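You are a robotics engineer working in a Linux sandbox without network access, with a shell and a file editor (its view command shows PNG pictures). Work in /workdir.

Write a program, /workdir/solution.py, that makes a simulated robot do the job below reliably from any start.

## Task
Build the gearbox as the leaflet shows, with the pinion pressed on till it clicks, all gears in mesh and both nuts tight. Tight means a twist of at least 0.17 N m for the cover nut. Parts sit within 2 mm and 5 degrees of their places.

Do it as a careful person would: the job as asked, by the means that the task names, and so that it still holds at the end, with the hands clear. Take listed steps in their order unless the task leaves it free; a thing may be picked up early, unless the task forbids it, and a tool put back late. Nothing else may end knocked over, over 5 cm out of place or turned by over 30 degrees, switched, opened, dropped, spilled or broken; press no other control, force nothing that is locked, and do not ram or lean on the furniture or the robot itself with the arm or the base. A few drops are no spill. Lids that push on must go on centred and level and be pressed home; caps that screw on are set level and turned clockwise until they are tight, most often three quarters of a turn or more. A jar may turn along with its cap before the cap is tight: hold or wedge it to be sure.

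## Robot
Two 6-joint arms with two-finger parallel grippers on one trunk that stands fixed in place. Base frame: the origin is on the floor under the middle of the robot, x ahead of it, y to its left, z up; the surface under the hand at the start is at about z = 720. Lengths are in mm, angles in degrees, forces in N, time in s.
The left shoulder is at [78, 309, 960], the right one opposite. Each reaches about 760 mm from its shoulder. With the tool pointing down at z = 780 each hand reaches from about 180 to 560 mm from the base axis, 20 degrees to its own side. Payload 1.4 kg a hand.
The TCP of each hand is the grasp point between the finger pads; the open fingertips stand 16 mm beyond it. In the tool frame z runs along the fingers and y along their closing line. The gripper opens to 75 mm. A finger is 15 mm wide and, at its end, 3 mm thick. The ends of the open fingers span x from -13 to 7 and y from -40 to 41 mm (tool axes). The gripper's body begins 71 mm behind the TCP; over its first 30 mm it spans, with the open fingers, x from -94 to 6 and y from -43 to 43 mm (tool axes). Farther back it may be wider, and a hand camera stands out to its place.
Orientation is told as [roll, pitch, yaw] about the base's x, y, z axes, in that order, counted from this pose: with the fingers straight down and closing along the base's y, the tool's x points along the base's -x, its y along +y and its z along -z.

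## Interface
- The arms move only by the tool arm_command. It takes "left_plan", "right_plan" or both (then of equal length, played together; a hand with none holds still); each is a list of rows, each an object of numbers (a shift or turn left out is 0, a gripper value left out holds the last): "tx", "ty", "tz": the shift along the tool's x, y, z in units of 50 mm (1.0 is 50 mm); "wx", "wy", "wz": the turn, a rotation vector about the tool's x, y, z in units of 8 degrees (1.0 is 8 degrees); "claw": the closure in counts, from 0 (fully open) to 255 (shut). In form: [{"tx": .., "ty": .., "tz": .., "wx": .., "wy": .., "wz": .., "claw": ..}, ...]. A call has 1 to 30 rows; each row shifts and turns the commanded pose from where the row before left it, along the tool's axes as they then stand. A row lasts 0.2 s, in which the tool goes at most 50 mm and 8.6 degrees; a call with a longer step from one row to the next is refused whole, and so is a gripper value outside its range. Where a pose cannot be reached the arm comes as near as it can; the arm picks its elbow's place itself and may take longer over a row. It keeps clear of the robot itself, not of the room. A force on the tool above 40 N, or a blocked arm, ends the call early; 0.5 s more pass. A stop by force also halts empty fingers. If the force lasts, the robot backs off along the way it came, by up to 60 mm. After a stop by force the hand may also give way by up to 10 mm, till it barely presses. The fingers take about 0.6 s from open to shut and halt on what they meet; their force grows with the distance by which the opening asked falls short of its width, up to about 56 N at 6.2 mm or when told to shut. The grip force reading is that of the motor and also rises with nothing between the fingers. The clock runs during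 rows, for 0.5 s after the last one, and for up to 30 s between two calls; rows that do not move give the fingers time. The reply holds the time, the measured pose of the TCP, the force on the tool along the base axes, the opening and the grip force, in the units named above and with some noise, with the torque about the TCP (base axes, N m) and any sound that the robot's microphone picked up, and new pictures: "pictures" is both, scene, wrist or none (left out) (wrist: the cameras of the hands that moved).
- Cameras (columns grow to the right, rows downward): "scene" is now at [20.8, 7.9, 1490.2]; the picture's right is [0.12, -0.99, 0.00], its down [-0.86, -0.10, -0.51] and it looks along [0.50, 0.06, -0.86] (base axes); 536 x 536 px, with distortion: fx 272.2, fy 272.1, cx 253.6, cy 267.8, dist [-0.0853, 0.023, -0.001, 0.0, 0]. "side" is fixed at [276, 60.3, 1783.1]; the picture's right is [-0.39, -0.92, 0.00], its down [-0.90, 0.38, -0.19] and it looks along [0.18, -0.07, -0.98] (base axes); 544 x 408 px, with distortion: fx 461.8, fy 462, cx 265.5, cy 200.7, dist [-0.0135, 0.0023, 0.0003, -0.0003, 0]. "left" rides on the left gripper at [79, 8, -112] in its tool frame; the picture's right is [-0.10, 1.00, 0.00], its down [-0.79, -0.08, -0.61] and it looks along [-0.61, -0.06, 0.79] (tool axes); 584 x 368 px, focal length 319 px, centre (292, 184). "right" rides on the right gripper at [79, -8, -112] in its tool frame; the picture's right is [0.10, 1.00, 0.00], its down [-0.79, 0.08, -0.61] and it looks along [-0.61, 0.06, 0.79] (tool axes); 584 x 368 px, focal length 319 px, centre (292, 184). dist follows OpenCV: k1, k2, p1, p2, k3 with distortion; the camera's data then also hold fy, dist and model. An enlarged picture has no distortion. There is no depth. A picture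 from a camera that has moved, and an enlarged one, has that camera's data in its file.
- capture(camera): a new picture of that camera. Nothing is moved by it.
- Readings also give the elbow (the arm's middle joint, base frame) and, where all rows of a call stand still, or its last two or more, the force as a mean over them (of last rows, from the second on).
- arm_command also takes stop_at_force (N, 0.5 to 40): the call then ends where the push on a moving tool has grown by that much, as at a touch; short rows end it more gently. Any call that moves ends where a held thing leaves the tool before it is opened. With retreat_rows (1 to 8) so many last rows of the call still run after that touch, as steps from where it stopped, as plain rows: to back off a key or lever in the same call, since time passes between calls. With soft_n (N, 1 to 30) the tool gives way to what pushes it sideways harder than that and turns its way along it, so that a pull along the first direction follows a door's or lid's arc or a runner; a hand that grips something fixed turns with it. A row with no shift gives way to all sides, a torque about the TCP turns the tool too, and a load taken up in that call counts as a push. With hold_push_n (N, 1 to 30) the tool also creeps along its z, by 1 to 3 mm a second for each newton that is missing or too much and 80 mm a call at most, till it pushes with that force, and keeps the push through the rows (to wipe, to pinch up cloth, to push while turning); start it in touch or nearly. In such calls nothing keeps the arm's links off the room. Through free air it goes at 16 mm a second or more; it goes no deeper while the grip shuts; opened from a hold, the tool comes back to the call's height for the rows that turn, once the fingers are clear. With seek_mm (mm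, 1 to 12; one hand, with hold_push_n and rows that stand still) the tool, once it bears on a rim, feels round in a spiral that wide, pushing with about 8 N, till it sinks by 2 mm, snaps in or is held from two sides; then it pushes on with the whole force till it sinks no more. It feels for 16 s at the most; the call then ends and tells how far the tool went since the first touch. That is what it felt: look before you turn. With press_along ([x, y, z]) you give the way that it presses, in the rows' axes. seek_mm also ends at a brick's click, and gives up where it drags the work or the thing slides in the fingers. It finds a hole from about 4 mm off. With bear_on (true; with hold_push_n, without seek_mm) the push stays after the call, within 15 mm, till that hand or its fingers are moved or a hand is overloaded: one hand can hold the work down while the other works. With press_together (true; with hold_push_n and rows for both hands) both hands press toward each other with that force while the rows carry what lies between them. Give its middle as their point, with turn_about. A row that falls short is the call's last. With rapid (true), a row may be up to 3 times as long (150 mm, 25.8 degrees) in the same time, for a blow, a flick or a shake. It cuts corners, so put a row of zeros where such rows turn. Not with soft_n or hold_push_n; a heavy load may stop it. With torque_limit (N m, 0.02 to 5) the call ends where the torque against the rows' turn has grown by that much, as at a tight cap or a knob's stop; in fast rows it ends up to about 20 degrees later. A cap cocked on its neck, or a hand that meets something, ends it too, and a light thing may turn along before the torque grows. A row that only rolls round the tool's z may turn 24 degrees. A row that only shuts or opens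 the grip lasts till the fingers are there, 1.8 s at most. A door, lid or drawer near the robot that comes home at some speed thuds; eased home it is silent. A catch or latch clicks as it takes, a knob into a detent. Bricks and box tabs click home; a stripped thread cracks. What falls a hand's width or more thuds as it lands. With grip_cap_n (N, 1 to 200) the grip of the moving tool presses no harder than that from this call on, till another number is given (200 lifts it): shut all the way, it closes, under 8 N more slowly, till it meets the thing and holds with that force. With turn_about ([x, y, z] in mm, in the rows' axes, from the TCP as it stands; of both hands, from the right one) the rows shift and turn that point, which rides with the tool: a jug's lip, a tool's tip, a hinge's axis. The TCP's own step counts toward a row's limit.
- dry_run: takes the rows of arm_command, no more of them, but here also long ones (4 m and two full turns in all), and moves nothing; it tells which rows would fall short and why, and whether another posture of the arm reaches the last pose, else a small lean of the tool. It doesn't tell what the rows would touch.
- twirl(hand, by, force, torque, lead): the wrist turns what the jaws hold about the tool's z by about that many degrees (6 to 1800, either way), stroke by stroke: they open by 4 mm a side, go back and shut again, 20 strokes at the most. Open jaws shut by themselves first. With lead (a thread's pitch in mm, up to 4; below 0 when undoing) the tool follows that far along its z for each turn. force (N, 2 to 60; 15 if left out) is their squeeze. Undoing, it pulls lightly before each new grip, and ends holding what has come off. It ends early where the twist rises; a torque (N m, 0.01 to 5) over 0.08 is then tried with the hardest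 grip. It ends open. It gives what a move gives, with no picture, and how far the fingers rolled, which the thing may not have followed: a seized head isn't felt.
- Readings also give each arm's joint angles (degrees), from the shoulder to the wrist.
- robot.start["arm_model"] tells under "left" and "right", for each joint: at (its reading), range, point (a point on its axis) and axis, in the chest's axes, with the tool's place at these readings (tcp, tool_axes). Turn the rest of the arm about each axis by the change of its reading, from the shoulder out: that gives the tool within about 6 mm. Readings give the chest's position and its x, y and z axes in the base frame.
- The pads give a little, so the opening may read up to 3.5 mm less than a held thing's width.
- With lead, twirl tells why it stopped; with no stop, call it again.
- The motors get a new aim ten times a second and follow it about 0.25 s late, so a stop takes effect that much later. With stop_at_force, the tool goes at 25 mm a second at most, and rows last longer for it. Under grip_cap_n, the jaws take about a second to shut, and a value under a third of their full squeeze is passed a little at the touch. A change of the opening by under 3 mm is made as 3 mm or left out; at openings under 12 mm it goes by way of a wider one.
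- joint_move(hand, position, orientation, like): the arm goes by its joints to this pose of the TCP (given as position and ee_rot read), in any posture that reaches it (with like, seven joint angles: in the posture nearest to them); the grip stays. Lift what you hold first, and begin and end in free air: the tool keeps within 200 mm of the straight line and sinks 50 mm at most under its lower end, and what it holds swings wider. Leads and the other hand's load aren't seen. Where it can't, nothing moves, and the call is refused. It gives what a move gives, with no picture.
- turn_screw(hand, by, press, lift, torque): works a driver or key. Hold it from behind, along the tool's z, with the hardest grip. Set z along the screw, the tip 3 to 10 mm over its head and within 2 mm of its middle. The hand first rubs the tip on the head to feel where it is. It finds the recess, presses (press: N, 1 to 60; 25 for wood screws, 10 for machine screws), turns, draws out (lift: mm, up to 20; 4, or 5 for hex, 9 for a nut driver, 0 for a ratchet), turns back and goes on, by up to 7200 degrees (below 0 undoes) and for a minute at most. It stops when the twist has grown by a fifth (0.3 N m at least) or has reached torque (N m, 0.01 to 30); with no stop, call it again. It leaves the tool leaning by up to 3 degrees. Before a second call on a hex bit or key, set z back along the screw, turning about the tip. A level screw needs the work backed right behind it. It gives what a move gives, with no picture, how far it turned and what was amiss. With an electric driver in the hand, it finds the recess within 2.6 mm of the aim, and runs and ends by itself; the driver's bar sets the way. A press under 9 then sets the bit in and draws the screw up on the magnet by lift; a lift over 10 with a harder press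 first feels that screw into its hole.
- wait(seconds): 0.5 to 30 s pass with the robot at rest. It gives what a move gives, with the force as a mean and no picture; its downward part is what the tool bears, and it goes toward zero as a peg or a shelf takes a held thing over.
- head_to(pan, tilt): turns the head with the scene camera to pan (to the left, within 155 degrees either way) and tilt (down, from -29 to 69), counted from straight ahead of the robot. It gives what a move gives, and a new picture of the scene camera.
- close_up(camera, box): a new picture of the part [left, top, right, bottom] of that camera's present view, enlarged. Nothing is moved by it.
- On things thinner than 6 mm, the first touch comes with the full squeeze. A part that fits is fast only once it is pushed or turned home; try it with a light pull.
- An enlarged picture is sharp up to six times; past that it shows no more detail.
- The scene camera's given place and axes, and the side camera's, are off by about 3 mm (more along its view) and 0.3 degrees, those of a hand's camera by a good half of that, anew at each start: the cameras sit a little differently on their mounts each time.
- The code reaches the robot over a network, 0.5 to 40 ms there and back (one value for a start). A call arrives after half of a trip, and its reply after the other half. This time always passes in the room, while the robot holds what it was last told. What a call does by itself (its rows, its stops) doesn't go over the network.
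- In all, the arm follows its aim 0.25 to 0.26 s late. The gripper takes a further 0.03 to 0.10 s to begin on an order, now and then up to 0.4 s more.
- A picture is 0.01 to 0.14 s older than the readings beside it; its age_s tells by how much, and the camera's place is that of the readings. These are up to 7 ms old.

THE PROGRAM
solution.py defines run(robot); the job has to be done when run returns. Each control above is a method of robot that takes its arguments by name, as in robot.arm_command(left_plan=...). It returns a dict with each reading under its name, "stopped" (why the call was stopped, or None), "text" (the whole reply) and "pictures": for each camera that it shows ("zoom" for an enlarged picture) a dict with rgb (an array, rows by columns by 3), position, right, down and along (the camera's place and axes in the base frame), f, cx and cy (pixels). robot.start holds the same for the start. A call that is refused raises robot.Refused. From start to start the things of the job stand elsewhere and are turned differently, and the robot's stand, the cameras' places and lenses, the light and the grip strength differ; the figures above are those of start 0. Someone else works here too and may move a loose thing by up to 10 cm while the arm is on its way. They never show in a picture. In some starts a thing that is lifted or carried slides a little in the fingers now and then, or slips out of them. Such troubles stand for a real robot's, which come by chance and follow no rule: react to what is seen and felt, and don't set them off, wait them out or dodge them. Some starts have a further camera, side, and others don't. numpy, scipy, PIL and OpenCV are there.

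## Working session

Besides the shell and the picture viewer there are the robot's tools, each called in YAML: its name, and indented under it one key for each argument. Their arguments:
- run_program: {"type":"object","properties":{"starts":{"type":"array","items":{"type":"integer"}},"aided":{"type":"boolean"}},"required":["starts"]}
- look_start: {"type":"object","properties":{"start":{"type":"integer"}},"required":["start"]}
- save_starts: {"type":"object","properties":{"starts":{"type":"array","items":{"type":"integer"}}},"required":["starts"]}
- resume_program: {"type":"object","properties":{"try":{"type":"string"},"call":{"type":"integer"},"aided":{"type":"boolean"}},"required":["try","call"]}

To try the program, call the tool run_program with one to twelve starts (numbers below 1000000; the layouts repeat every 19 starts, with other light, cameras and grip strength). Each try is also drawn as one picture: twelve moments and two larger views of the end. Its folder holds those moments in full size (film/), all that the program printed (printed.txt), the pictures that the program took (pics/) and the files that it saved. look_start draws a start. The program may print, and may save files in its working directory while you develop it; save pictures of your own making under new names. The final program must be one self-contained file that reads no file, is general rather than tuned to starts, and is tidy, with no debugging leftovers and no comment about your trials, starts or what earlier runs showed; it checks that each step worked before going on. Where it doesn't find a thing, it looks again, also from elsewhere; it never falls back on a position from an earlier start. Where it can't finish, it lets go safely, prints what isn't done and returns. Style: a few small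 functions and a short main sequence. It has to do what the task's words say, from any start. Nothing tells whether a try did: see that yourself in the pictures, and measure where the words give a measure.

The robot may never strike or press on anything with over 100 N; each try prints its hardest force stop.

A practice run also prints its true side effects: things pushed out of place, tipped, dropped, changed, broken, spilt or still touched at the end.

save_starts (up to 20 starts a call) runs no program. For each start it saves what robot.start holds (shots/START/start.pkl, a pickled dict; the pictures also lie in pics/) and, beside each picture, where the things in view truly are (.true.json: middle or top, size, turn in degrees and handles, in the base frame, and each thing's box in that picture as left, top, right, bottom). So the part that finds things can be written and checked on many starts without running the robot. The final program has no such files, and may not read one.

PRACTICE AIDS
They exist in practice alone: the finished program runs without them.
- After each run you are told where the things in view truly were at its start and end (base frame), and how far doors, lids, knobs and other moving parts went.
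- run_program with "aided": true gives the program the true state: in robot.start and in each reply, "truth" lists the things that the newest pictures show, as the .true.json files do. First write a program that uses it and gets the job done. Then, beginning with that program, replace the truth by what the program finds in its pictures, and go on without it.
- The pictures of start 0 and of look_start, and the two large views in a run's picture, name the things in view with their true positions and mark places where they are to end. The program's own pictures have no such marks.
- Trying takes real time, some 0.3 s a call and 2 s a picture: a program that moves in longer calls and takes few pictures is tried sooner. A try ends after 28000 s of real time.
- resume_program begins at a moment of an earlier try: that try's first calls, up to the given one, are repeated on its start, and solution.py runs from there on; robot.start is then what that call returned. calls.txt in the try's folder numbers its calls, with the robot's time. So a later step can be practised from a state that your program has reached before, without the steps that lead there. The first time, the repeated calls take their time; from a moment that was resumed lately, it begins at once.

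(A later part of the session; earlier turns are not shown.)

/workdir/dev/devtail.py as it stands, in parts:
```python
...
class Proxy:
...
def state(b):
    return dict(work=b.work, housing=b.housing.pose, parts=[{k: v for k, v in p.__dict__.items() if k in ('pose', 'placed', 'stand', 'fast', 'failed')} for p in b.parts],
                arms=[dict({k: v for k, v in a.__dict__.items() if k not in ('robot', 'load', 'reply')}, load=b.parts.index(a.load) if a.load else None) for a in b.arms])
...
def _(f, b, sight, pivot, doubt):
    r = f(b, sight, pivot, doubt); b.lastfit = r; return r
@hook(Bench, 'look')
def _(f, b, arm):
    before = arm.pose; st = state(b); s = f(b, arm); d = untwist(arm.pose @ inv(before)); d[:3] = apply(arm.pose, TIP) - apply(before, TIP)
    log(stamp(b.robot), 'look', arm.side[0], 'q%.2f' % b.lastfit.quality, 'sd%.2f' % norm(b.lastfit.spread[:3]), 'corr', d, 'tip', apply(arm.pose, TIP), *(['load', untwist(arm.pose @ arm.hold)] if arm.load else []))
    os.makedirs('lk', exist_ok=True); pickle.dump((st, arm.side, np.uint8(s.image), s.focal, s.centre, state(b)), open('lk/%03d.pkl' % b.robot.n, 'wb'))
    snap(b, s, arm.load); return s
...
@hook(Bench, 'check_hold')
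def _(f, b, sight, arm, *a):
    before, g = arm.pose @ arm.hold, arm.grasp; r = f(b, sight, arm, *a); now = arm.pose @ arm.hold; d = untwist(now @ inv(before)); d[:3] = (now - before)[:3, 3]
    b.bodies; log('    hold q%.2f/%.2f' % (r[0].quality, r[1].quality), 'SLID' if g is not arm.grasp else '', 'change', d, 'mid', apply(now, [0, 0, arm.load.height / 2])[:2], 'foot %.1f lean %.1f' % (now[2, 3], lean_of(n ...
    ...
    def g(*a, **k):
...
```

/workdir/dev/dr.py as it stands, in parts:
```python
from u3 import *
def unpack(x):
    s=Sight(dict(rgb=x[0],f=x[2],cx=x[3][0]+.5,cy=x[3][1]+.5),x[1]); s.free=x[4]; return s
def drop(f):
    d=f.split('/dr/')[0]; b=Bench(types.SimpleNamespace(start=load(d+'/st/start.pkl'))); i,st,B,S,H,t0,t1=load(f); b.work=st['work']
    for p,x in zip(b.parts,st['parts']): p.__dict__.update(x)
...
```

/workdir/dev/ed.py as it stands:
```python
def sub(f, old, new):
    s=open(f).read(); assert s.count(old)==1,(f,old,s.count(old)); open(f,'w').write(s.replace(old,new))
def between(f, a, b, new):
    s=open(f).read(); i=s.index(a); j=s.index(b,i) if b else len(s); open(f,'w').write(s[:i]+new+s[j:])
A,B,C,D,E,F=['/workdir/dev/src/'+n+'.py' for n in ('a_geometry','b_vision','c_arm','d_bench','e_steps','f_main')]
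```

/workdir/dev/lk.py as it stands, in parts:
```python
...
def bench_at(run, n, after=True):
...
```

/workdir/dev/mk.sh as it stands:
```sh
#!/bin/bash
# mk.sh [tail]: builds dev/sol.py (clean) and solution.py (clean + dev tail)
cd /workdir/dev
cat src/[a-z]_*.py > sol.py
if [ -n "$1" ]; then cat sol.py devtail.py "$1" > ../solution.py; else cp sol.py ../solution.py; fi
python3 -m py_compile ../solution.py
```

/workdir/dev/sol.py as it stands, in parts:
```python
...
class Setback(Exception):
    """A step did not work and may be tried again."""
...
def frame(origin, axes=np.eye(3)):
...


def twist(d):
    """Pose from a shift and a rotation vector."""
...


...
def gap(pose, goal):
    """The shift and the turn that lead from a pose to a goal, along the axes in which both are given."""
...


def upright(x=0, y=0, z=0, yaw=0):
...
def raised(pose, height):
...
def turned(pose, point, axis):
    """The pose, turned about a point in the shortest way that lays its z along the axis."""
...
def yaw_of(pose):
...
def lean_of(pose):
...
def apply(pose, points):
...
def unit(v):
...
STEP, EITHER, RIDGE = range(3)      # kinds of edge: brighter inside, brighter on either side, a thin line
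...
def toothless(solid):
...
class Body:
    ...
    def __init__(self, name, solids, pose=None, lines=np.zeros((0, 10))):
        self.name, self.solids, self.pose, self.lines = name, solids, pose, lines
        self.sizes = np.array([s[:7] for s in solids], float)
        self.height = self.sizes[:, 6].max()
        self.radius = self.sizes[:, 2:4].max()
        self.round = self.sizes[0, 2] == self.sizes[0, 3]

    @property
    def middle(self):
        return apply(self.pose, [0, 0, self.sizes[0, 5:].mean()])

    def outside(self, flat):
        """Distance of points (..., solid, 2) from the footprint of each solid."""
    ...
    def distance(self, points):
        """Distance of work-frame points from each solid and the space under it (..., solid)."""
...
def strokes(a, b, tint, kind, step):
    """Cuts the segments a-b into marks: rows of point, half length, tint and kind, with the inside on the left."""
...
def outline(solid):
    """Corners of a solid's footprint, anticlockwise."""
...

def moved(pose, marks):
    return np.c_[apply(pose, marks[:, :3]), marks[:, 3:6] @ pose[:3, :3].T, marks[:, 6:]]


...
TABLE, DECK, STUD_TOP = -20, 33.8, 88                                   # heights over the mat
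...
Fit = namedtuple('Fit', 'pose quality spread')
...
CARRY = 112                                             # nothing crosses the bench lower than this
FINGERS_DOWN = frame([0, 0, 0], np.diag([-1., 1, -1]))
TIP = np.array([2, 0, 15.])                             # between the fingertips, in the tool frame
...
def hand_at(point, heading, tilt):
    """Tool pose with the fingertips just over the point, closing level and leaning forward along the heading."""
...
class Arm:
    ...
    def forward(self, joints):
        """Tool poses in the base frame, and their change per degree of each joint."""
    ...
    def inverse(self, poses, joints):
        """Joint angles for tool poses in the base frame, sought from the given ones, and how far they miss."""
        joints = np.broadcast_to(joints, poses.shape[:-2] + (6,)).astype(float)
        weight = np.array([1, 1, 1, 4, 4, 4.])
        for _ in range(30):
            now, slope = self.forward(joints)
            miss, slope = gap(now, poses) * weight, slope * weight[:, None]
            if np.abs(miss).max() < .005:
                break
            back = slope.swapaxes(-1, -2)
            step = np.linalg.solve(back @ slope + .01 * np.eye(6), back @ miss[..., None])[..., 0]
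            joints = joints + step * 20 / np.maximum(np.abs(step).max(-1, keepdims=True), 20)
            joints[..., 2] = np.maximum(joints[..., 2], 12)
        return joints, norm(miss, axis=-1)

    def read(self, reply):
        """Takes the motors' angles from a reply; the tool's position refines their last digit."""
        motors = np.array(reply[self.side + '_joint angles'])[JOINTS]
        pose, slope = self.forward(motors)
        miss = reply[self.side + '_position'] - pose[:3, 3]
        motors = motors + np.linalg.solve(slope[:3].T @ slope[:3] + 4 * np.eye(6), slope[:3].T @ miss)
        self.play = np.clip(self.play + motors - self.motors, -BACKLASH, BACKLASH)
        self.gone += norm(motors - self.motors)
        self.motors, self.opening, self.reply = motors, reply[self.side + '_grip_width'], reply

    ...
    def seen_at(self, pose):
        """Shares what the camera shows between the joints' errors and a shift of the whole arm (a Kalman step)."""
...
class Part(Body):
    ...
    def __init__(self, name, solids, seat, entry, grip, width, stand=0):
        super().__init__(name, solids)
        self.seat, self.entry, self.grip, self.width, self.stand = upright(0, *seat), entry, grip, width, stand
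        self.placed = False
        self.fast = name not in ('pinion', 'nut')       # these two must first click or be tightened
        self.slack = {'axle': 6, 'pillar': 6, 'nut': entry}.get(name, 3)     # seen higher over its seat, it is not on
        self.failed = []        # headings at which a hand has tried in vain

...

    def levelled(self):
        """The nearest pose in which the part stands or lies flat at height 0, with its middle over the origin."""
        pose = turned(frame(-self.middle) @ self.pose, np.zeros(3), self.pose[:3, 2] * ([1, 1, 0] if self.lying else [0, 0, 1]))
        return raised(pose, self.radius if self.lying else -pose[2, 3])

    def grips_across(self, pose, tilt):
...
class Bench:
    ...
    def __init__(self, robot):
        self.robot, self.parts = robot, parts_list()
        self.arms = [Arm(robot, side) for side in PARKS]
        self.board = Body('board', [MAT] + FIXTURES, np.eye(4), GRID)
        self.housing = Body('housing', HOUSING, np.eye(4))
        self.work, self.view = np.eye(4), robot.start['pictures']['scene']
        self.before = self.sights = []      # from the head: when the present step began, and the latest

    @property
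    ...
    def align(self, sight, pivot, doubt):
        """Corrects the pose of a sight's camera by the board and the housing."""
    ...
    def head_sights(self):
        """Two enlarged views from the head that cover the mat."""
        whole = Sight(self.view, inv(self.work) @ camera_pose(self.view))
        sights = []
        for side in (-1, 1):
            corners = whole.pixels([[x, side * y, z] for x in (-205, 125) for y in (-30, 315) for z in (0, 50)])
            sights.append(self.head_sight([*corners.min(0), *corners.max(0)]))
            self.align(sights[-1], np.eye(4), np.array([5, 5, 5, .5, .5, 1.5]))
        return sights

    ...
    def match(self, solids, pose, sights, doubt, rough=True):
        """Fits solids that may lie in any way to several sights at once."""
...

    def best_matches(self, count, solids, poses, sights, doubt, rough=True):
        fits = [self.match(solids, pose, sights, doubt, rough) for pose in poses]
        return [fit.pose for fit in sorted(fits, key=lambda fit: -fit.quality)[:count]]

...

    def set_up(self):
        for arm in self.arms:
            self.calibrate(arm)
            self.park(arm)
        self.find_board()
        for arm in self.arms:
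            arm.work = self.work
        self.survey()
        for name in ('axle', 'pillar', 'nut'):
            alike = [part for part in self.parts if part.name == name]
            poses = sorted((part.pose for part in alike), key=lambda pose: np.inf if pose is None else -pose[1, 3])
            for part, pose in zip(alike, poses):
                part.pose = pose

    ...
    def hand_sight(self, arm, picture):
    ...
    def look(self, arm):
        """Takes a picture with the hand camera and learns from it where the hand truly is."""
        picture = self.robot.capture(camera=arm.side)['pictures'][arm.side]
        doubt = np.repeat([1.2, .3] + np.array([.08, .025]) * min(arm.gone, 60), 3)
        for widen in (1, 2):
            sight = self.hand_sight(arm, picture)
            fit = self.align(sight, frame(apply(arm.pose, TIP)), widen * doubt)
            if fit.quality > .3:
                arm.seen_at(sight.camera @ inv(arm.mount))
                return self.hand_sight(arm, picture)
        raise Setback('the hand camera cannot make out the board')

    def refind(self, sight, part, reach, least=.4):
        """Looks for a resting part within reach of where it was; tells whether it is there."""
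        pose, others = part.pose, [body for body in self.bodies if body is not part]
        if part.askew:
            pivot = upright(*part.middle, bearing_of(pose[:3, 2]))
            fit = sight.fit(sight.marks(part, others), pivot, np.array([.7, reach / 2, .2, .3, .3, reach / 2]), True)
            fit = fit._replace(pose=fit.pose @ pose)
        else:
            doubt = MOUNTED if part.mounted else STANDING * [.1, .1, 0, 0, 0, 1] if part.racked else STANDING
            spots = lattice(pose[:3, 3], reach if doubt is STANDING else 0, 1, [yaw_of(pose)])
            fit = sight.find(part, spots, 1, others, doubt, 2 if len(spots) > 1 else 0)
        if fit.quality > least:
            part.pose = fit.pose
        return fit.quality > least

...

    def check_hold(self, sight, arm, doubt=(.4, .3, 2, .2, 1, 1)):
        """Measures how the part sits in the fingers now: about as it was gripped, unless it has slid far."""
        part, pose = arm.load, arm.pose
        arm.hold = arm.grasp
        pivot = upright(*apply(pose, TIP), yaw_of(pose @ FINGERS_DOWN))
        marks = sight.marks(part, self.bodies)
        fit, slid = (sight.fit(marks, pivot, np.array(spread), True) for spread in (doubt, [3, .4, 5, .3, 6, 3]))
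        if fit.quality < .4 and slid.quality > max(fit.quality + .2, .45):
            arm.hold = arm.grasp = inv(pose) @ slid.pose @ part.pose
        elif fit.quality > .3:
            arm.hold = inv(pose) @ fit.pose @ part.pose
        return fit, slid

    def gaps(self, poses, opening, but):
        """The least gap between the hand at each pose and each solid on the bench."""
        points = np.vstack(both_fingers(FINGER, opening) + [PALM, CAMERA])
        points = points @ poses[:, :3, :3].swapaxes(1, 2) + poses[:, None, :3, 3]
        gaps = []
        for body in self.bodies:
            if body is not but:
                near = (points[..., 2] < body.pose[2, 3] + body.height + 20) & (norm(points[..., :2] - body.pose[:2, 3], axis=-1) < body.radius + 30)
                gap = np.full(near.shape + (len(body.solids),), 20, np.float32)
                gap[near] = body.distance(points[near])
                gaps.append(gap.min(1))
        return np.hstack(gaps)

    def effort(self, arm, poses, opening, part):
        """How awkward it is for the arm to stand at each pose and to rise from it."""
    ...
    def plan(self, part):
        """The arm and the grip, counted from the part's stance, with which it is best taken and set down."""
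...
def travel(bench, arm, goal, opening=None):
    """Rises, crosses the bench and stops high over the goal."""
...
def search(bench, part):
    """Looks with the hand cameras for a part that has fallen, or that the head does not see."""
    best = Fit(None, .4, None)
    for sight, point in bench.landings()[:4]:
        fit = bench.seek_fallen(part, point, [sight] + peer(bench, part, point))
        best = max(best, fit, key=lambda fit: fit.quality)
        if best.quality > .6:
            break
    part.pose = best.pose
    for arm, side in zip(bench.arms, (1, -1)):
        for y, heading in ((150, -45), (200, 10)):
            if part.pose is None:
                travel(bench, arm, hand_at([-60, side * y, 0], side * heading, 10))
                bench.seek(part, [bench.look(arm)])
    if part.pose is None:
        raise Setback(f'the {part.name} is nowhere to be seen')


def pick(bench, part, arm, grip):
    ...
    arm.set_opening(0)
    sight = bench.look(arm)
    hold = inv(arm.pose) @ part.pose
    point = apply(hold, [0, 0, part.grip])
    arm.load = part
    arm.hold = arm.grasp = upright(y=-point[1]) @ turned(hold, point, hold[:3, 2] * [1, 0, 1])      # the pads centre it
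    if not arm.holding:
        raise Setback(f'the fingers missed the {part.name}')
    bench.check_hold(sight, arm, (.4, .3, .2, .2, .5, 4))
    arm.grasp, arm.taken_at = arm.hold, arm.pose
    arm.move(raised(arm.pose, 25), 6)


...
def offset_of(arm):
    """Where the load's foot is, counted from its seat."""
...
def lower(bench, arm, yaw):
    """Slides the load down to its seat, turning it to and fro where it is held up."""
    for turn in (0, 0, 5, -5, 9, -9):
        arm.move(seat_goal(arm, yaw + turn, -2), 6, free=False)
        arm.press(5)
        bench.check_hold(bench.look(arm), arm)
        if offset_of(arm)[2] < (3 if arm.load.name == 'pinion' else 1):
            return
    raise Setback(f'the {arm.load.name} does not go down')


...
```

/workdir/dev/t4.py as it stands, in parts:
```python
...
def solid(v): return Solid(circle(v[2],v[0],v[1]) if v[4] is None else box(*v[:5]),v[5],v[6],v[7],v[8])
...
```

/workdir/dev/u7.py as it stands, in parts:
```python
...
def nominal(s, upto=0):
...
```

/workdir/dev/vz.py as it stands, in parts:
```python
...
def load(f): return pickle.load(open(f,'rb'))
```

```bash
cd /workdir/dev; cat > /tmp/e3.py <<'EOF'
import sys; sys.path.insert(0,'/workdir/dev')
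from ed import *
between(C,'''        """Joint angles for tool poses in the base frame''','''    def read(''','''        """Joint angles for tool poses in the base frame, sought from the given ones, and how far they miss."""
        low, high = self.limits.T + self.error + [[3, 3, 10, 3, 3, 3], [-3] * 6]
        joints = np.broadcast_to(joints, poses.shape[:-2] + (6,)).astype(float)
        free = np.ones(joints.shape)
        for _ in range(30):
            now, slope = self.forward(joints)
            miss = gap(now, poses)
            if np.abs(miss).max() < .002:
                break
            pull = (miss[..., None, :] @ slope)[..., 0, :]
            free = ~((joints <= low) & (pull < 0) | (joints >= high) & (pull > 0))
            slope = slope * free[..., None, :]
            step = np.linalg.solve(slope.swapaxes(-1, -2) @ slope + .01 * np.eye(6), (pull * free)[..., None])[..., 0]
            joints = np.clip(joints + step * 20 / np.maximum(np.abs(step).max(-1, keepdims=True), 20), low, high)
        return joints, norm(miss, axis=-1)

'''.replace("        free = np.ones(joints.shape)\n",""))
between(D,'''    def best_matches(''','''    def set_up''','''    def unrest(self, part, pose):
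        """How far a part at this pose would sink into what is there, or hover over it on one side."""
        points = apply(pose, part.skin)
        gaps = np.min([points[:, 2] - TABLE] + [body.distance(points).min(1) for body in self.bodies], 0)
        sides = (points - apply(pose, part.centre))[:, :2] @ [[1, 0, -1, 0], [0, 1, 0, -1]] > -3
        return np.abs(np.where(sides, gaps[:, None], np.inf).min(0)).max()

    def best_rest(self, part, poses, sights, doubt):
        """Narrows poses down to the one that fits the sights best and in which the part could rest."""
        plain = [toothless(solid) for solid in part.solids]
        for count, share in ((8, 1), (3, .6), (1, .3), (1, .2), (1, .2)):
            fine = share < .3
            if fine and part.solids[0].teeth:
                poses = [poses[0] @ upright(yaw=yaw) for yaw in range(0, 180, 2)]
            fits = [self.match(part.solids if fine else plain, pose, sights, share * np.array(doubt), not fine) for pose in poses]
            fits = [fit._replace(quality=fit.quality - .02 * max(self.unrest(part, fit.pose) - 2, 0)) for fit in fits]
            fits.sort(key=lambda fit: -fit.quality)
            poses = [fit.pose for fit in fits[:count]]
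        return fits[0]

    def seek_fallen(self, part, point, sights):
        """Fits a part along the first sight's ray to a point in all the ways in which it may lie."""
        ray = sights[0].camera[:3, 3] - point
        plain = [toothless(solid) for solid in part.solids]
        ways = part.ways((0, 15, 30, 50) if part.radius > 15 else (0, 25, 50, 70, 90))
        fits = [self.match(plain, frame(point + 8 * unit(ray)) @ way, sights[:1], [5, 5, 0, 8, 8, 8]) for way in ways]
        fits.sort(key=lambda fit: -fit.quality)
        poses = [frame(depth * unit(ray)) @ fit.pose for fit in fits[:14] for depth in range(-16, 33, 8)]
        fit = self.best_rest(part, poses, sights, [3, 3, 3, 8, 8, 8])
        if part.radius < 15:
            poses = [frame(point + (floor + height - point[2]) / ray[2] * ray) @ way for floor in (TABLE, 0, DECK)
                     for lean, height in ((0, part.centre[2]), (90, part.radius)) for way in part.ways([lean])]
            flat = self.best_rest(part, poses, sights, [7, 7, 0, 0, 0, 8])
            fit = flat if flat.quality > fit.quality - .04 else fit
        now, then = (self.match(part.solids, fit.pose, [sight], np.zeros(6), False).quality
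                     for sight in (sights[0], self.before[self.sights.index(sights[0])]))
        return fit if then < .7 * now else fit._replace(quality=0)      # edges that were there before are not the part's

''')
sub(A,'''        self.round = self.sizes[0, 2] == self.sizes[0, 3]

    @property
    def middle(self):
        return apply(self.pose, [0, 0, self.sizes[0, 5:].mean()])
''','''        self.round = self.sizes[0, 2] == self.sizes[0, 3]
        self.centre = np.array([0, 0, self.sizes[0, 5:].mean()])

    @property
    def middle(self):
        return apply(self.pose, self.centre)
''')
sub(A,'''def moved(pose, marks):''','''def skin(solid):
    """Points all over a solid."""
    flat = outline(toothless(solid))
    rings = [np.c_[flat * share, np.full(len(flat), z)] for share in np.arange(1, 0, -5 / solid.half_x)
             for z in np.linspace(solid.bottom, solid.top, 2 + int((solid.top - solid.bottom) / 8))]
    return np.vstack([strokes(ring, np.roll(ring, -1, 0), solid.tint, STEP, 6)[:, :3] for ring in rings])


def moved(pose, marks):''')
sub(D,'''        self.placed = False
        self.fast =''','''        self.skin = np.vstack([skin(solid) for solid in solids if solid.top > solid.bottom])
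        self.placed = False
        self.fast =''')
sub(D,'''    def levelled(self):
        """The nearest pose in which the part stands or lies flat at height 0, with its middle over the origin."""
        pose = turned(frame(-self.middle) @ self.pose, np.zeros(3), self.pose[:3, 2] * ([1, 1, 0] if self.lying else [0, 0, 1]))
        return raised(pose, self.radius if self.lying else -pose[2, 3])
''','''    def ways(self, leans):
        """Poses round the origin in which the part may have come to rest."""
        if self.round:
            ways = [upright(yaw=yaw) @ twist([0, 0, 0, lean, 0, 0]) for lean in leans for yaw in range(0, 360 if lean else 1, 20)]
        else:
            ways = [upright(yaw=yaw) @ upright(y=y) for yaw in range(0, 360, 8) for y in range(-60, 61, 15)]
        return [way @ frame(-self.centre) for way in ways]

    def levelled(self):
        """The nearest pose in which the part lies flat on the mat, with its middle over the origin."""
        return raised(turned(frame(-self.middle) @ self.pose, np.zeros(3), self.pose[:3, 2] * [1, 1, 0]), self.radius)
''')
between(D,'''        doubt = np.repeat([1.2, .3] + np.array''','''    def refind''','''        best, start, gone = Fit(None, .35, None), arm.pose @ arm.mount, min(arm.gone, 60)
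        sight = self.hand_sight(arm, picture)
        for gone, afresh in ((gone, True), (60, False), (120, True), (120, False), (200, True)):
            sight.camera = start if afresh else sight.camera
            fit = self.align(sight, frame(apply(arm.pose, TIP)), np.repeat([1.2 + .08 * gone, .3 + .025 * gone], 3))
            if fit.quality > best.quality + .03:
                best = fit._replace(pose=sight.camera)
            if best.quality > .65:
                break
        if best.pose is None:
            raise Setback('the hand camera cannot make out the board')
        arm.seen_at(best.pose @ inv(arm.mount))
        return self.hand_sight(arm, picture)

'''.replace("best, start, gone = Fit(None, .35, None), arm.pose @ arm.mount, min(arm.gone, 60)","best, start = Fit(None, .3, None), arm.pose @ arm.mount").replace("((gone, True)","((min(arm.gone, 60), True)"))
between(D,'''    def check_hold(''','''    def gaps''','''    def check_hold(self, sight, arm, fresh=False):
        """Measures how the part sits in the fingers: about as it was gripped, unless it has slid far since."""
        part, pose = arm.load, arm.pose
        arm.hold = arm.grasp
        pivot = upright(*apply(pose, TIP), yaw_of(pose @ FINGERS_DOWN))
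        marks = sight.marks(part, self.bodies)
        fit = sight.fit(marks, pivot, np.array([.4, .3, .2, .2, .5, 4] if fresh else [.4, .3, 2, .2, 1, 1]), True)
        slid = fit if fresh else sight.fit(marks, pivot, np.array([3, .4, 5, .3, 6, 3]), True)
        if fit.quality < .4 and slid.quality > max(fit.quality + .2, .45):
            arm.hold = arm.grasp = inv(pose) @ slid.pose @ part.pose
        elif fit.quality > .3:
            arm.hold = inv(pose) @ fit.pose @ part.pose
        return fit, slid

''')
sub(E,"bench.check_hold(sight, arm, (.4, .3, .2, .2, .5, 4))","bench.check_hold(sight, arm, fresh=True)")
between(E,'''    sights = []
    for side in (-1, 1):''','''    return sights''','''    sights, views = [], np.array([(heading, tilt) for heading in range(10, 111, 10) for tilt in (0, 10, 20, 30)])
    for side in (-1, 1):
        poses = np.array([upright(*point[:2], CARRY, side * heading) @ hand_at([-50 - 2 * tilt, 0, 0], 0, tilt) for heading, tilt in views])
        costs = np.array([bench.effort(arm, poses, 75, part) + (((views - [65, 0]) / 25) ** 2).sum(1) for arm in bench.arms])
        if costs.min() < 100:
            arm = bench.arms[costs.min(1).argmin()]
            travel(bench, arm, raised(poses[costs.min(0).argmin()], -25), 75)
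            sights.append(bench.look(arm))
''')
sub(E,'''    for turn in (0, 0, 5, -5, 9, -9):
''','''    for turn in (0, 0, 5, -5, 9, -9) if arm.load.solids[0].teeth else (0, 0, 0):
''')
sub(E,'''            return
    raise Setback(f'the {arm.load.name} does not go down')''','''            return
    if arm.load.solids[0].teeth or offset_of(arm)[2] > arm.load.entry / 2:
        raise Setback(f'the {arm.load.name} does not go down')''')
T='/workdir/dev/devtail.py'
sub(T,"def _(f, b, sight, arm, *a):\n    before, g = arm.pose @ arm.hold, arm.grasp; r = f(b, sight, arm, *a)","def _(f, b, sight, arm, **k):\n    before, g = arm.pose @ arm.hold, arm.grasp; r = f(b, sight, arm, **k)")
sub(T,"r = f(b, sight, pivot, doubt); b.lastfit = r; return r","r = f(b, sight, pivot, doubt); b.lastfit = r; b.fits = getattr(b, 'fits', []) + [r]; return r")
sub(T,"before = arm.pose; st = state(b); s = f(b, arm);","before = arm.pose; st = state(b); b.fits = []; s = f(b, arm);")
sub(T,"'q%.2f' % b.lastfit.quality","'q' + '/'.join('%.2f' % x.quality for x in b.fits)")
EOF
python3 /tmp/e3.py && ./mk.sh x10.py; (python3 u19.py 029 031_start3 > /tmp/a.txt & python3 u19.py 031_start12 > /tmp/b.txt; wait); cat /tmp/a.txt /tmp/b.txt | cut -c1-170
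```

```text
029_start103/fa/060.pkl axle q0.00 [ 89.3 147.1   3. ] lean 90 per view [0.4, 0.37, 0.41, 0.46] (14.0, 19.0, 34.0, 123.0, 92)
029_start103/fa/064.pkl axle q0.00 [-7.7 59.3 62.6] lean 21 per view [0.43, 0.61, 0.32, 0.52] (14.0, 19.0, 34.0, 123.0, 92)
029_start103/fa/068.pkl axle q0.67 [14.5 18.5 38. ] lean 88 per view [0.12, 0.59, 0.88, 0.54] (14.0, 19.0, 34.0, 123.0, 92)
029_start103/fa/088.pkl axle q0.00 [-9.2 58.5 62.9] lean 17 per view [0.43, 0.56, 0.28, 0.51] (-125.0, 54.0, 3.0, -90.0, 0)
029_start103/fa/095.pkl axle q0.00 [-8.4 58.9 60.1] lean 15 per view [0.39, 0.48, 0.3, 0.59] (-125.0, 54.0, 3.0, -90.0, 0)
029_start103/fa/099.pkl axle q0.00 [ 89.3 147.1   3. ] lean 90 per view [0.43, 0.42, 0.38, 0.46] (-125.0, 54.0, 3.0, -90.0, 0)
029_start103/fa/103.pkl axle q0.00 [ 27.  -74.3  34.6] lean 85 per view [0.61, 0.58, 0.54, 0.46] (-125.0, 9.0, 3.0, -90.0, 0)
029_start103/fa/107.pkl axle q0.00 [-114.2   91.9    9.5] lean 72 per view [0.83, 0.95, 0.58, 0.82] (-125.0, 54.0, 3.0, -90.0, 0)
031_start3/fa/029.pkl axle q0.57 [-83.4  35.5   3. ] lean 90 per view [0.04, 0.79, 0.42, 0.51] (-82.0, 35.0, -1.0, 12.0, 90)
031_start3/fa/033.pkl axle q0.00 [-114.6   90.8   16.4] lean 89 per view [0.88, 0.95, 0.3, 0.97] (-125.0, 55.0, 3.0, -90.0, 0)
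031_start3/fa/099.pkl axle q0.58 [-82.1  12.7   3. ] lean 90 per view [0.02, 0.83, 0.47, 0.42] (-81.0, 13.0, -1.0, 177.0, 90)
031_start3/fa/103.pkl axle q0.00 [-114.8   44.1   16.9] lean 90 per view [0.68, 0.72, 0.6, 0.65] (-125.0, 10.0, 3.0, -90.0, 0)
031_start3/fa/165.pkl axle q0.82 [-32.4 -17.5  39.2] lean 71 per view [0.25, 0.89] (-34.90028553337618, -15.977264902193653, 10.0, -87.0, 0)
031_start3/fa/192.pkl axle q0.55 [-69.8 -14.2   3. ] lean 90 per view [0.02, 0.75, 0.52, 0.42] (-68.0, -14.0, -1.0, -172.0, 90)
031_start3/fa/196.pkl axle q0.00 [-114.7   18.9   16.7] lean 89 per view [0.88, 0.92, 0.6, 0.66] (-68.0, -14.0, -1.0, -172.0, 90)
031_start3/fa/254.pkl axle q0.00 [-37.6 -16.7  28. ] lean 91 per view [0.63, 0.72] (-69.90028553337618, -11.977264902193653, -1.0, -171.0, 90)
031_start3/fa/258.pkl axle q0.00 [-114.5   19.1   16.6] lean 90 per view [0.86, 0.87, 0.44, 0.44] (-68.0, -14.0, -1.0, -171.0, 90)
031_start3/fa/262.pkl axle q0.58 [-70.6 -14.6   3. ] lean 90 per view [0.03, 0.85, 0.49, 0.44] (-68.0, -14.0, -1.0, -171.0, 90)
031_start12/fa/037.pkl axle q0.53 [-81.8  31.9   3. ] lean 90 per view [0.07, 0.71, 0.36, 0.53] (-82.0, 34.0, -1.0, -129.0, 90)
031_start12/fa/043.pkl axle q0.54 [-83.   33.2   3. ] lean 90 per view [0.0, 0.77, 0.41, 0.54] (-82.0, 34.0, -1.0, -129.0, 90)
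031_start12/fa/049.pkl axle q0.00 [-115.1   91.    17.4] lean 93 per view [0.48, 0.52, 0.61, 0.74] (-125.0, 55.0, 3.0, -90.0, 0)
031_start12/fa/057.pkl axle q0.56 [-82.7  32.6   3. ] lean 90 per view [0.04, 0.74, 0.39, 0.53] (-82.0, 34.0, -1.0, -129.0, 90)
031_start12/fa/063.pkl axle q0.39 [-66.1  19.    3. ] lean 90 per view [0.11, 0.51, 0.3, 0.4] (-82.0, 34.0, -1.0, -129.0, 90)
031_start12/fa/069.pkl axle q0.00 [-114.9   90.9   16.9] lean 92 per view [0.66, 0.66, 0.69, 0.83] (-125.0, 55.0, 3.0, -90.0, 0)
031_start12/fa/077.pkl axle q0.53 [-82.1  32.1   3. ] lean 90 per view [0.07, 0.7, 0.35, 0.53] (-82.0, 34.0, -1.0, -129.0, 90)
031_start12/fa/083.pkl axle q0.42 [-88.3  37.5   3. ] lean 90 per view [0.0, 0.55, 0.25, 0.51] (-82.0, 34.0, -1.0, -129.0, 90)
031_start12/fa/089.pkl axle q0.00 [-115.    90.9   17.4] lean 92 per view [0.5, 0.55, 0.62, 0.75] (-125.0, 55.0, 3.0, -90.0, 0)
031_start12/fa/102.pkl axle q0.55 [-82.7  32.5   3. ] lean 90 per view [0.04, 0.74, 0.42, 0.5] (-82.0, 34.0, -1.0, -129.0, 90)
031_start12/fa/108.pkl axle q0.41 [-66.   18.9   3. ] lean 90 per view [0.11, 0.53, 0.31, 0.43] (-82.0, 34.0, -1.0, -129.0, 90)
031_start12/fa/114.pkl axle q0.00 [-115.    90.9   17.3] lean 92 per view [0.57, 0.63, 0.74, 0.81] (-125.0, 55.0, 3.0, -90.0, 0)
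031_start12/fa/149.pkl axle q0.57 [-79.6  41.1   3. ] lean 90 per view [0.07, 0.85, 0.43, 0.48] (-78.0, 42.0, -1.0, -128.0, 90)
031_start12/fa/157.pkl axle q0.53 [-78.5  40.3   3. ] lean 90 per view [0.06, 0.7, 0.45, 0.46] (-78.0, 42.0, -1.0, -128.0, 90)
031_start12/fa/163.pkl axle q0.00 [-115.    90.9   17.3] lean 92 per view [0.61, 0.66, 0.7, 0.87] (-125.0, 55.0, 3.0, -90.0, 0)
031_start12/fa/169.pkl axle q0.36 [-62.1  33.9   4.9] lean 90 per view [0.1, 0.31, 0.39, 0.45] (-78.0, 42.0, -1.0, -128.0, 90)
```

```bash
cd /workdir/dev; python3 - <<'EOF'
import sys; sys.path.insert(0,'/workdir/dev')
from ed import *
sub(E,"        if best.quality > .6:\n            break\n    part.pose","        if best.quality > .5:\n            break\n    part.pose")
sub(E,"best = Fit(None, .4, None)\n    for sight, point","best = Fit(None, .35, None)\n    for sight, point")
EOF
./mk.sh x10.py; (python3 u17.py 0 > /tmp/a.txt & python3 u17.py 1 > /tmp/b.txt; wait); sort -n /tmp/a.txt /tmp/b.txt | sed 's/| start off.*\]//'; cat > /tmp/v.py <<'EOF'
import sys,time; sys.path.insert(0,'/workdir/dev')
from u7 import *
np.set_printoptions(precision=1,suppress=True)
b,a,s,pic=bench_at('031_start12',9,False); b.robot.capture=lambda **k:dict(pictures={'left':pic}); b.look(a); print(apply(a.pose,TIP))
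for s in (0,12):
  out=[]
  for i in range(13):
    b=nominal(s,i); t=time.time(); a,g=b.plan(b.parts[i]); out.append('%s%.0f/%.0f(%.0fs)'%(a.side[0],180-lean_of(g),yaw_of(g@FINGERS_DOWN),time.time()-t))
  b=nominal(s,13); print(s,*out,[(r[0].side[0],r[2]) for r in map(b.plan_strokes,b.parts[11:])])
EOF
python3 /tmp/v.py; grep "=====" ../runs/027_start100/dev.log | awk '{printf "%s%s/%s ", substr($(NF-4),1,1), $(NF-2), $NF}'
```

```text
0 axle        q0.64 at [-96.9  24.2   3. ] lean 90 | err [ 28.1  14.2 -29. ] true lean 0  6s
1 pinion      q0.71 at [ 24.5 108.7  39.8] lean 0 | err [ 0.5 -0.3 -0.2] true lean 0  11s
2 axle        q0.49 at [13.7 47.  36.8] lean 90 | err [-0.3  0.  -0.2] true lean 90  6s
3 pillar      q0.65 at [ -2.3 141.6  11.9] lean 76 | err [-0.3 -0.4 -0.1] true lean 104  7s
4 axle        q0.63 at [-87.  -47.    7.7] lean 75 | err [-4.  -1.   4.7] true lean 90  9s
5 white gear  q0.69 at [-8.8 35.8 46.9] lean 13 | err [ 0.2 -0.2 -0.1] true lean 13  11s
6 pillar      q0.70 at [  54.8 -192.1    7. ] lean 90 | err [-0.2 -0.1  0. ] true lean 90  6s
7 blue gear   q0.13 at [  19.3 -174.6   20. ] lean 21 | err [-0.7 -0.6  2. ] true lean 127  12s
8 nut         q0.70 at [-83.2  80.    6. ] lean 0 | err [-0.2  0.  -0. ] true lean 0  6s
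9 yellow gear q0.65 at [87.2 87.2  8.5] lean 2 | err [0.2 0.2 0.5] true lean 0  10s
10 red gear    q0.69 at [ -3.8 -10.2  57.4] lean 15 | err [ 0.2 -0.2  0.4] true lean 15  9s
11 cover       q0.76 at [-68.5 -92.    7.9] lean 11 | err [-0.5 -0.  -0.1] true lean 11  36s
12 axle        q0.61 at [20.9 62.6 32.9] lean 95 | err [ 1.9 -0.4 -5.1] true lean 93  7s
13 pinion      q0.55 at [19.8 97.6 42.1] lean 20 | err [ 0.8 -0.4  2.1] true lean 0  9s
14 axle        q0.54 at [ 94.8 -37.    3. ] lean 90 | err [-2.2 -3.   0. ] true lean 90  8s
15 pillar      q0.68 at [-116.7  194.2    7. ] lean 90 | err [ 0.3  0.2 -0. ] true lean 90  7s
16 nut         q0.74 at [-60.5 101.7   6. ] lean 0 | err [-0.5 -0.3 -0. ] true lean 0  7s
17 axle        q0.69 at [ -7.2 -20.3  62.3] lean 5 | err [-0.2  0.7 -0.7] true lean 5  7s
18 white gear  q0.70 at [-11.8  46.7  48.4] lean 17 | err [ 0.2 -0.3  0.4] true lean 16  15s
19 pillar      q0.77 at [  -5.6 -147.8    7. ] lean 90 | err [ 0.4  0.2 -0. ] true lean 90  6s
20 blue gear   q0.61 at [ 218.8 -148.7    2.2] lean 30 | err [ 0.8  0.3 -1.8] true lean 34  8s
21 nut         q0.58 at [-81.6 191.2  12.1] lean 78 | err [-21.6  89.2   6.1] true lean 0  7s
22 yellow gear q0.71 at [12.2 37.1 45.8] lean 6 | err [-0.8  0.1  0.8] true lean 8  9s
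23 red gear    q0.71 at [-49.6   6.4  24.6] lean 50 | err [ 0.4 -0.6  0.6] true lean 51  6s
24 cover       q0.80 at [-88.4   0.1  12.4] lean 4 | err [-0.4  0.1  0.4] true lean 4  28s
[-117.4  112.   111.2]
0 l30/-15(1s) l30/-30(1s) r30/45(1s) r25/40(1s) r40/15(1s) l30/-5(1s) l30/-15(1s) r25/5(1s) l25/-5(1s) r25/5(1s) l40/-90(0s) l25/-10(1s) r35/55(1s) [('l', np.int64(125)), ('r', np.int64(135))]
12 l10/-20(1s) l10/-45(1s) l10/-50(2s) r10/55(2s) r10/20(2s) l10/-10(2s) l10/-20(2s) r10/5(1s) l10/-10(1s) r10/5(1s) l18/-90(1s) l10/-60(1s) r18/65(1s) [('l', np.int64(190)), ('r', np.int64(200))]
l30/-15 l30/-30 r30/45 r25/40 r40/15 l30/-5 l30/-15 l35/-15 r25/5 l25/-5 r25/5 l40/-90 l25/-10 theading/130 r35/55 theading/135 
```

```bash
cd /workdir/dev; ls; wc -l src/*.py; cat mk.sh; cat x10.py; cat drops.py; ls ../runs | tail -8
```

```text
__pycache__
base0.py
devtail.py
dr.py
drops.py
ed.py
kin.py
lk.py
looks.pkl
mk.sh
mont.py
mount_left.pkl
mount_right.pkl
ortho.py
poses.pkl
poses2.pkl
sol.py
src
src_v1
src_v2
src_v3
src_v4
t1.py
t2.py
t3.py
t4.py
t5.py
t6.py
t7.py
t8.py
t9.py
u1.py
u10.py
u11.py
u12.py
u13.py
u14.py
u15.py
u16.py
u17.py
u18.py
u19.py
u2.py
u3.py
u4.py
u5.py
u6.py
u7.py
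u8.py
u9.py
vis0.py
vz.py
x0.py
x1.py
x10.py
x2.py
x3.py
x4.py
x5.py
x6.py
x7.py
x8.py
x9.py
  238 src/a_geometry.py
  166 src/b_vision.py
  262 src/c_arm.py
  424 src/d_bench.py
  292 src/e_steps.py
   58 src/f_main.py
 1440 total
#!/bin/bash
# mk.sh [tail]: builds dev/sol.py (clean) and solution.py (clean + dev tail)
cd /workdir/dev
cat src/[a-z]_*.py > sol.py
if [ -n "$1" ]; then cat sol.py devtail.py "$1" > ../solution.py; else cp sol.py ../solution.py; fi
python3 -m py_compile ../solution.py
DROPS = set()
plain_offer = offer
def offer(bench, arm):
    part = arm.load; i = bench.parts.index(part)
    if i in DROPS:
        DROPS.discard(i); rng = np.random.default_rng(int(abs(bench.work[0, 3] * 7 + bench.work[1, 3] * 3)) + i + SEED)
        yaws, cost = bench.setting_effort(arm, part, arm.hold); arm.rise()
        goal = seat_goal(arm, yaws[np.argmin(cost)], part.entry); goal = raised(goal, max(arm.headroom(goal), 25))
        path = arm.line(goal, 35); cut = int(np.ceil(len(path) * rng.uniform(.35, 1.0))); send = arm.send
        def opened(rows, **o):
            rows[min(cut, len(rows) - 1)]['claw'] = claw_for(part.width + 10); return send(rows, **o)
        arm.send = opened; log('DROPPING', part.name, cut, len(path))
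        try: arm.follow(path)
        finally: del arm.send
    return plain_offer(bench, arm)
def drill(robot, drops, order, seed=0):
    global SEED; SEED = seed
    b = begin(robot); b.set_up(); DROPS.update(drops)
    try:
        for i in order: build_in(b, b.parts[i])
        for a in b.arms: b.park(a)
    except Setback as e: print('GAVE UP', e)
    finally: finish(b)
def run(robot): drill(robot, [1,2,3,8,9], [1,2,3,8,9])
DROPS = set()
plain_offer = offer
def offer(bench, arm):
    part = arm.load; i = bench.parts.index(part)
    if i in DROPS:
        DROPS.discard(i); rng = np.random.default_rng(int(abs(bench.work[0, 3] * 7 + bench.work[1, 3] * 3)) + i + SEED)
        yaws, cost = bench.setting_effort(arm, part, arm.hold); arm.rise()
        goal = seat_goal(arm, yaws[np.argmin(cost)], part.entry); goal = raised(goal, max(arm.headroom(goal), 25))
        path = arm.line(goal, 35); cut = int(np.ceil(len(path) * rng.uniform(.35, 1.0))); send = arm.send
        def opened(rows, **o):
            rows[min(cut, len(rows) - 1)]['claw'] = claw_for(part.width + 10); return send(rows, **o)
        arm.send = opened; log('DROPPING', part.name, cut, len(path))
        try: arm.follow(path)
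        finally: del arm.send
    return plain_offer(bench, arm)
def drill(robot, drops, order, seed=0):
    global SEED; SEED = seed
    b = begin(robot); b.set_up(); DROPS.update(drops)
    try:
        for i in order: build_in(b, b.parts[i])
        for a in b.arms: b.park(a)
    except Setback as e: print('GAVE UP', e)
    finally: finish(b)
027_start100
027_start103
028_start101
028_start107
029_start103
030_start103
031_start12
031_start3
```

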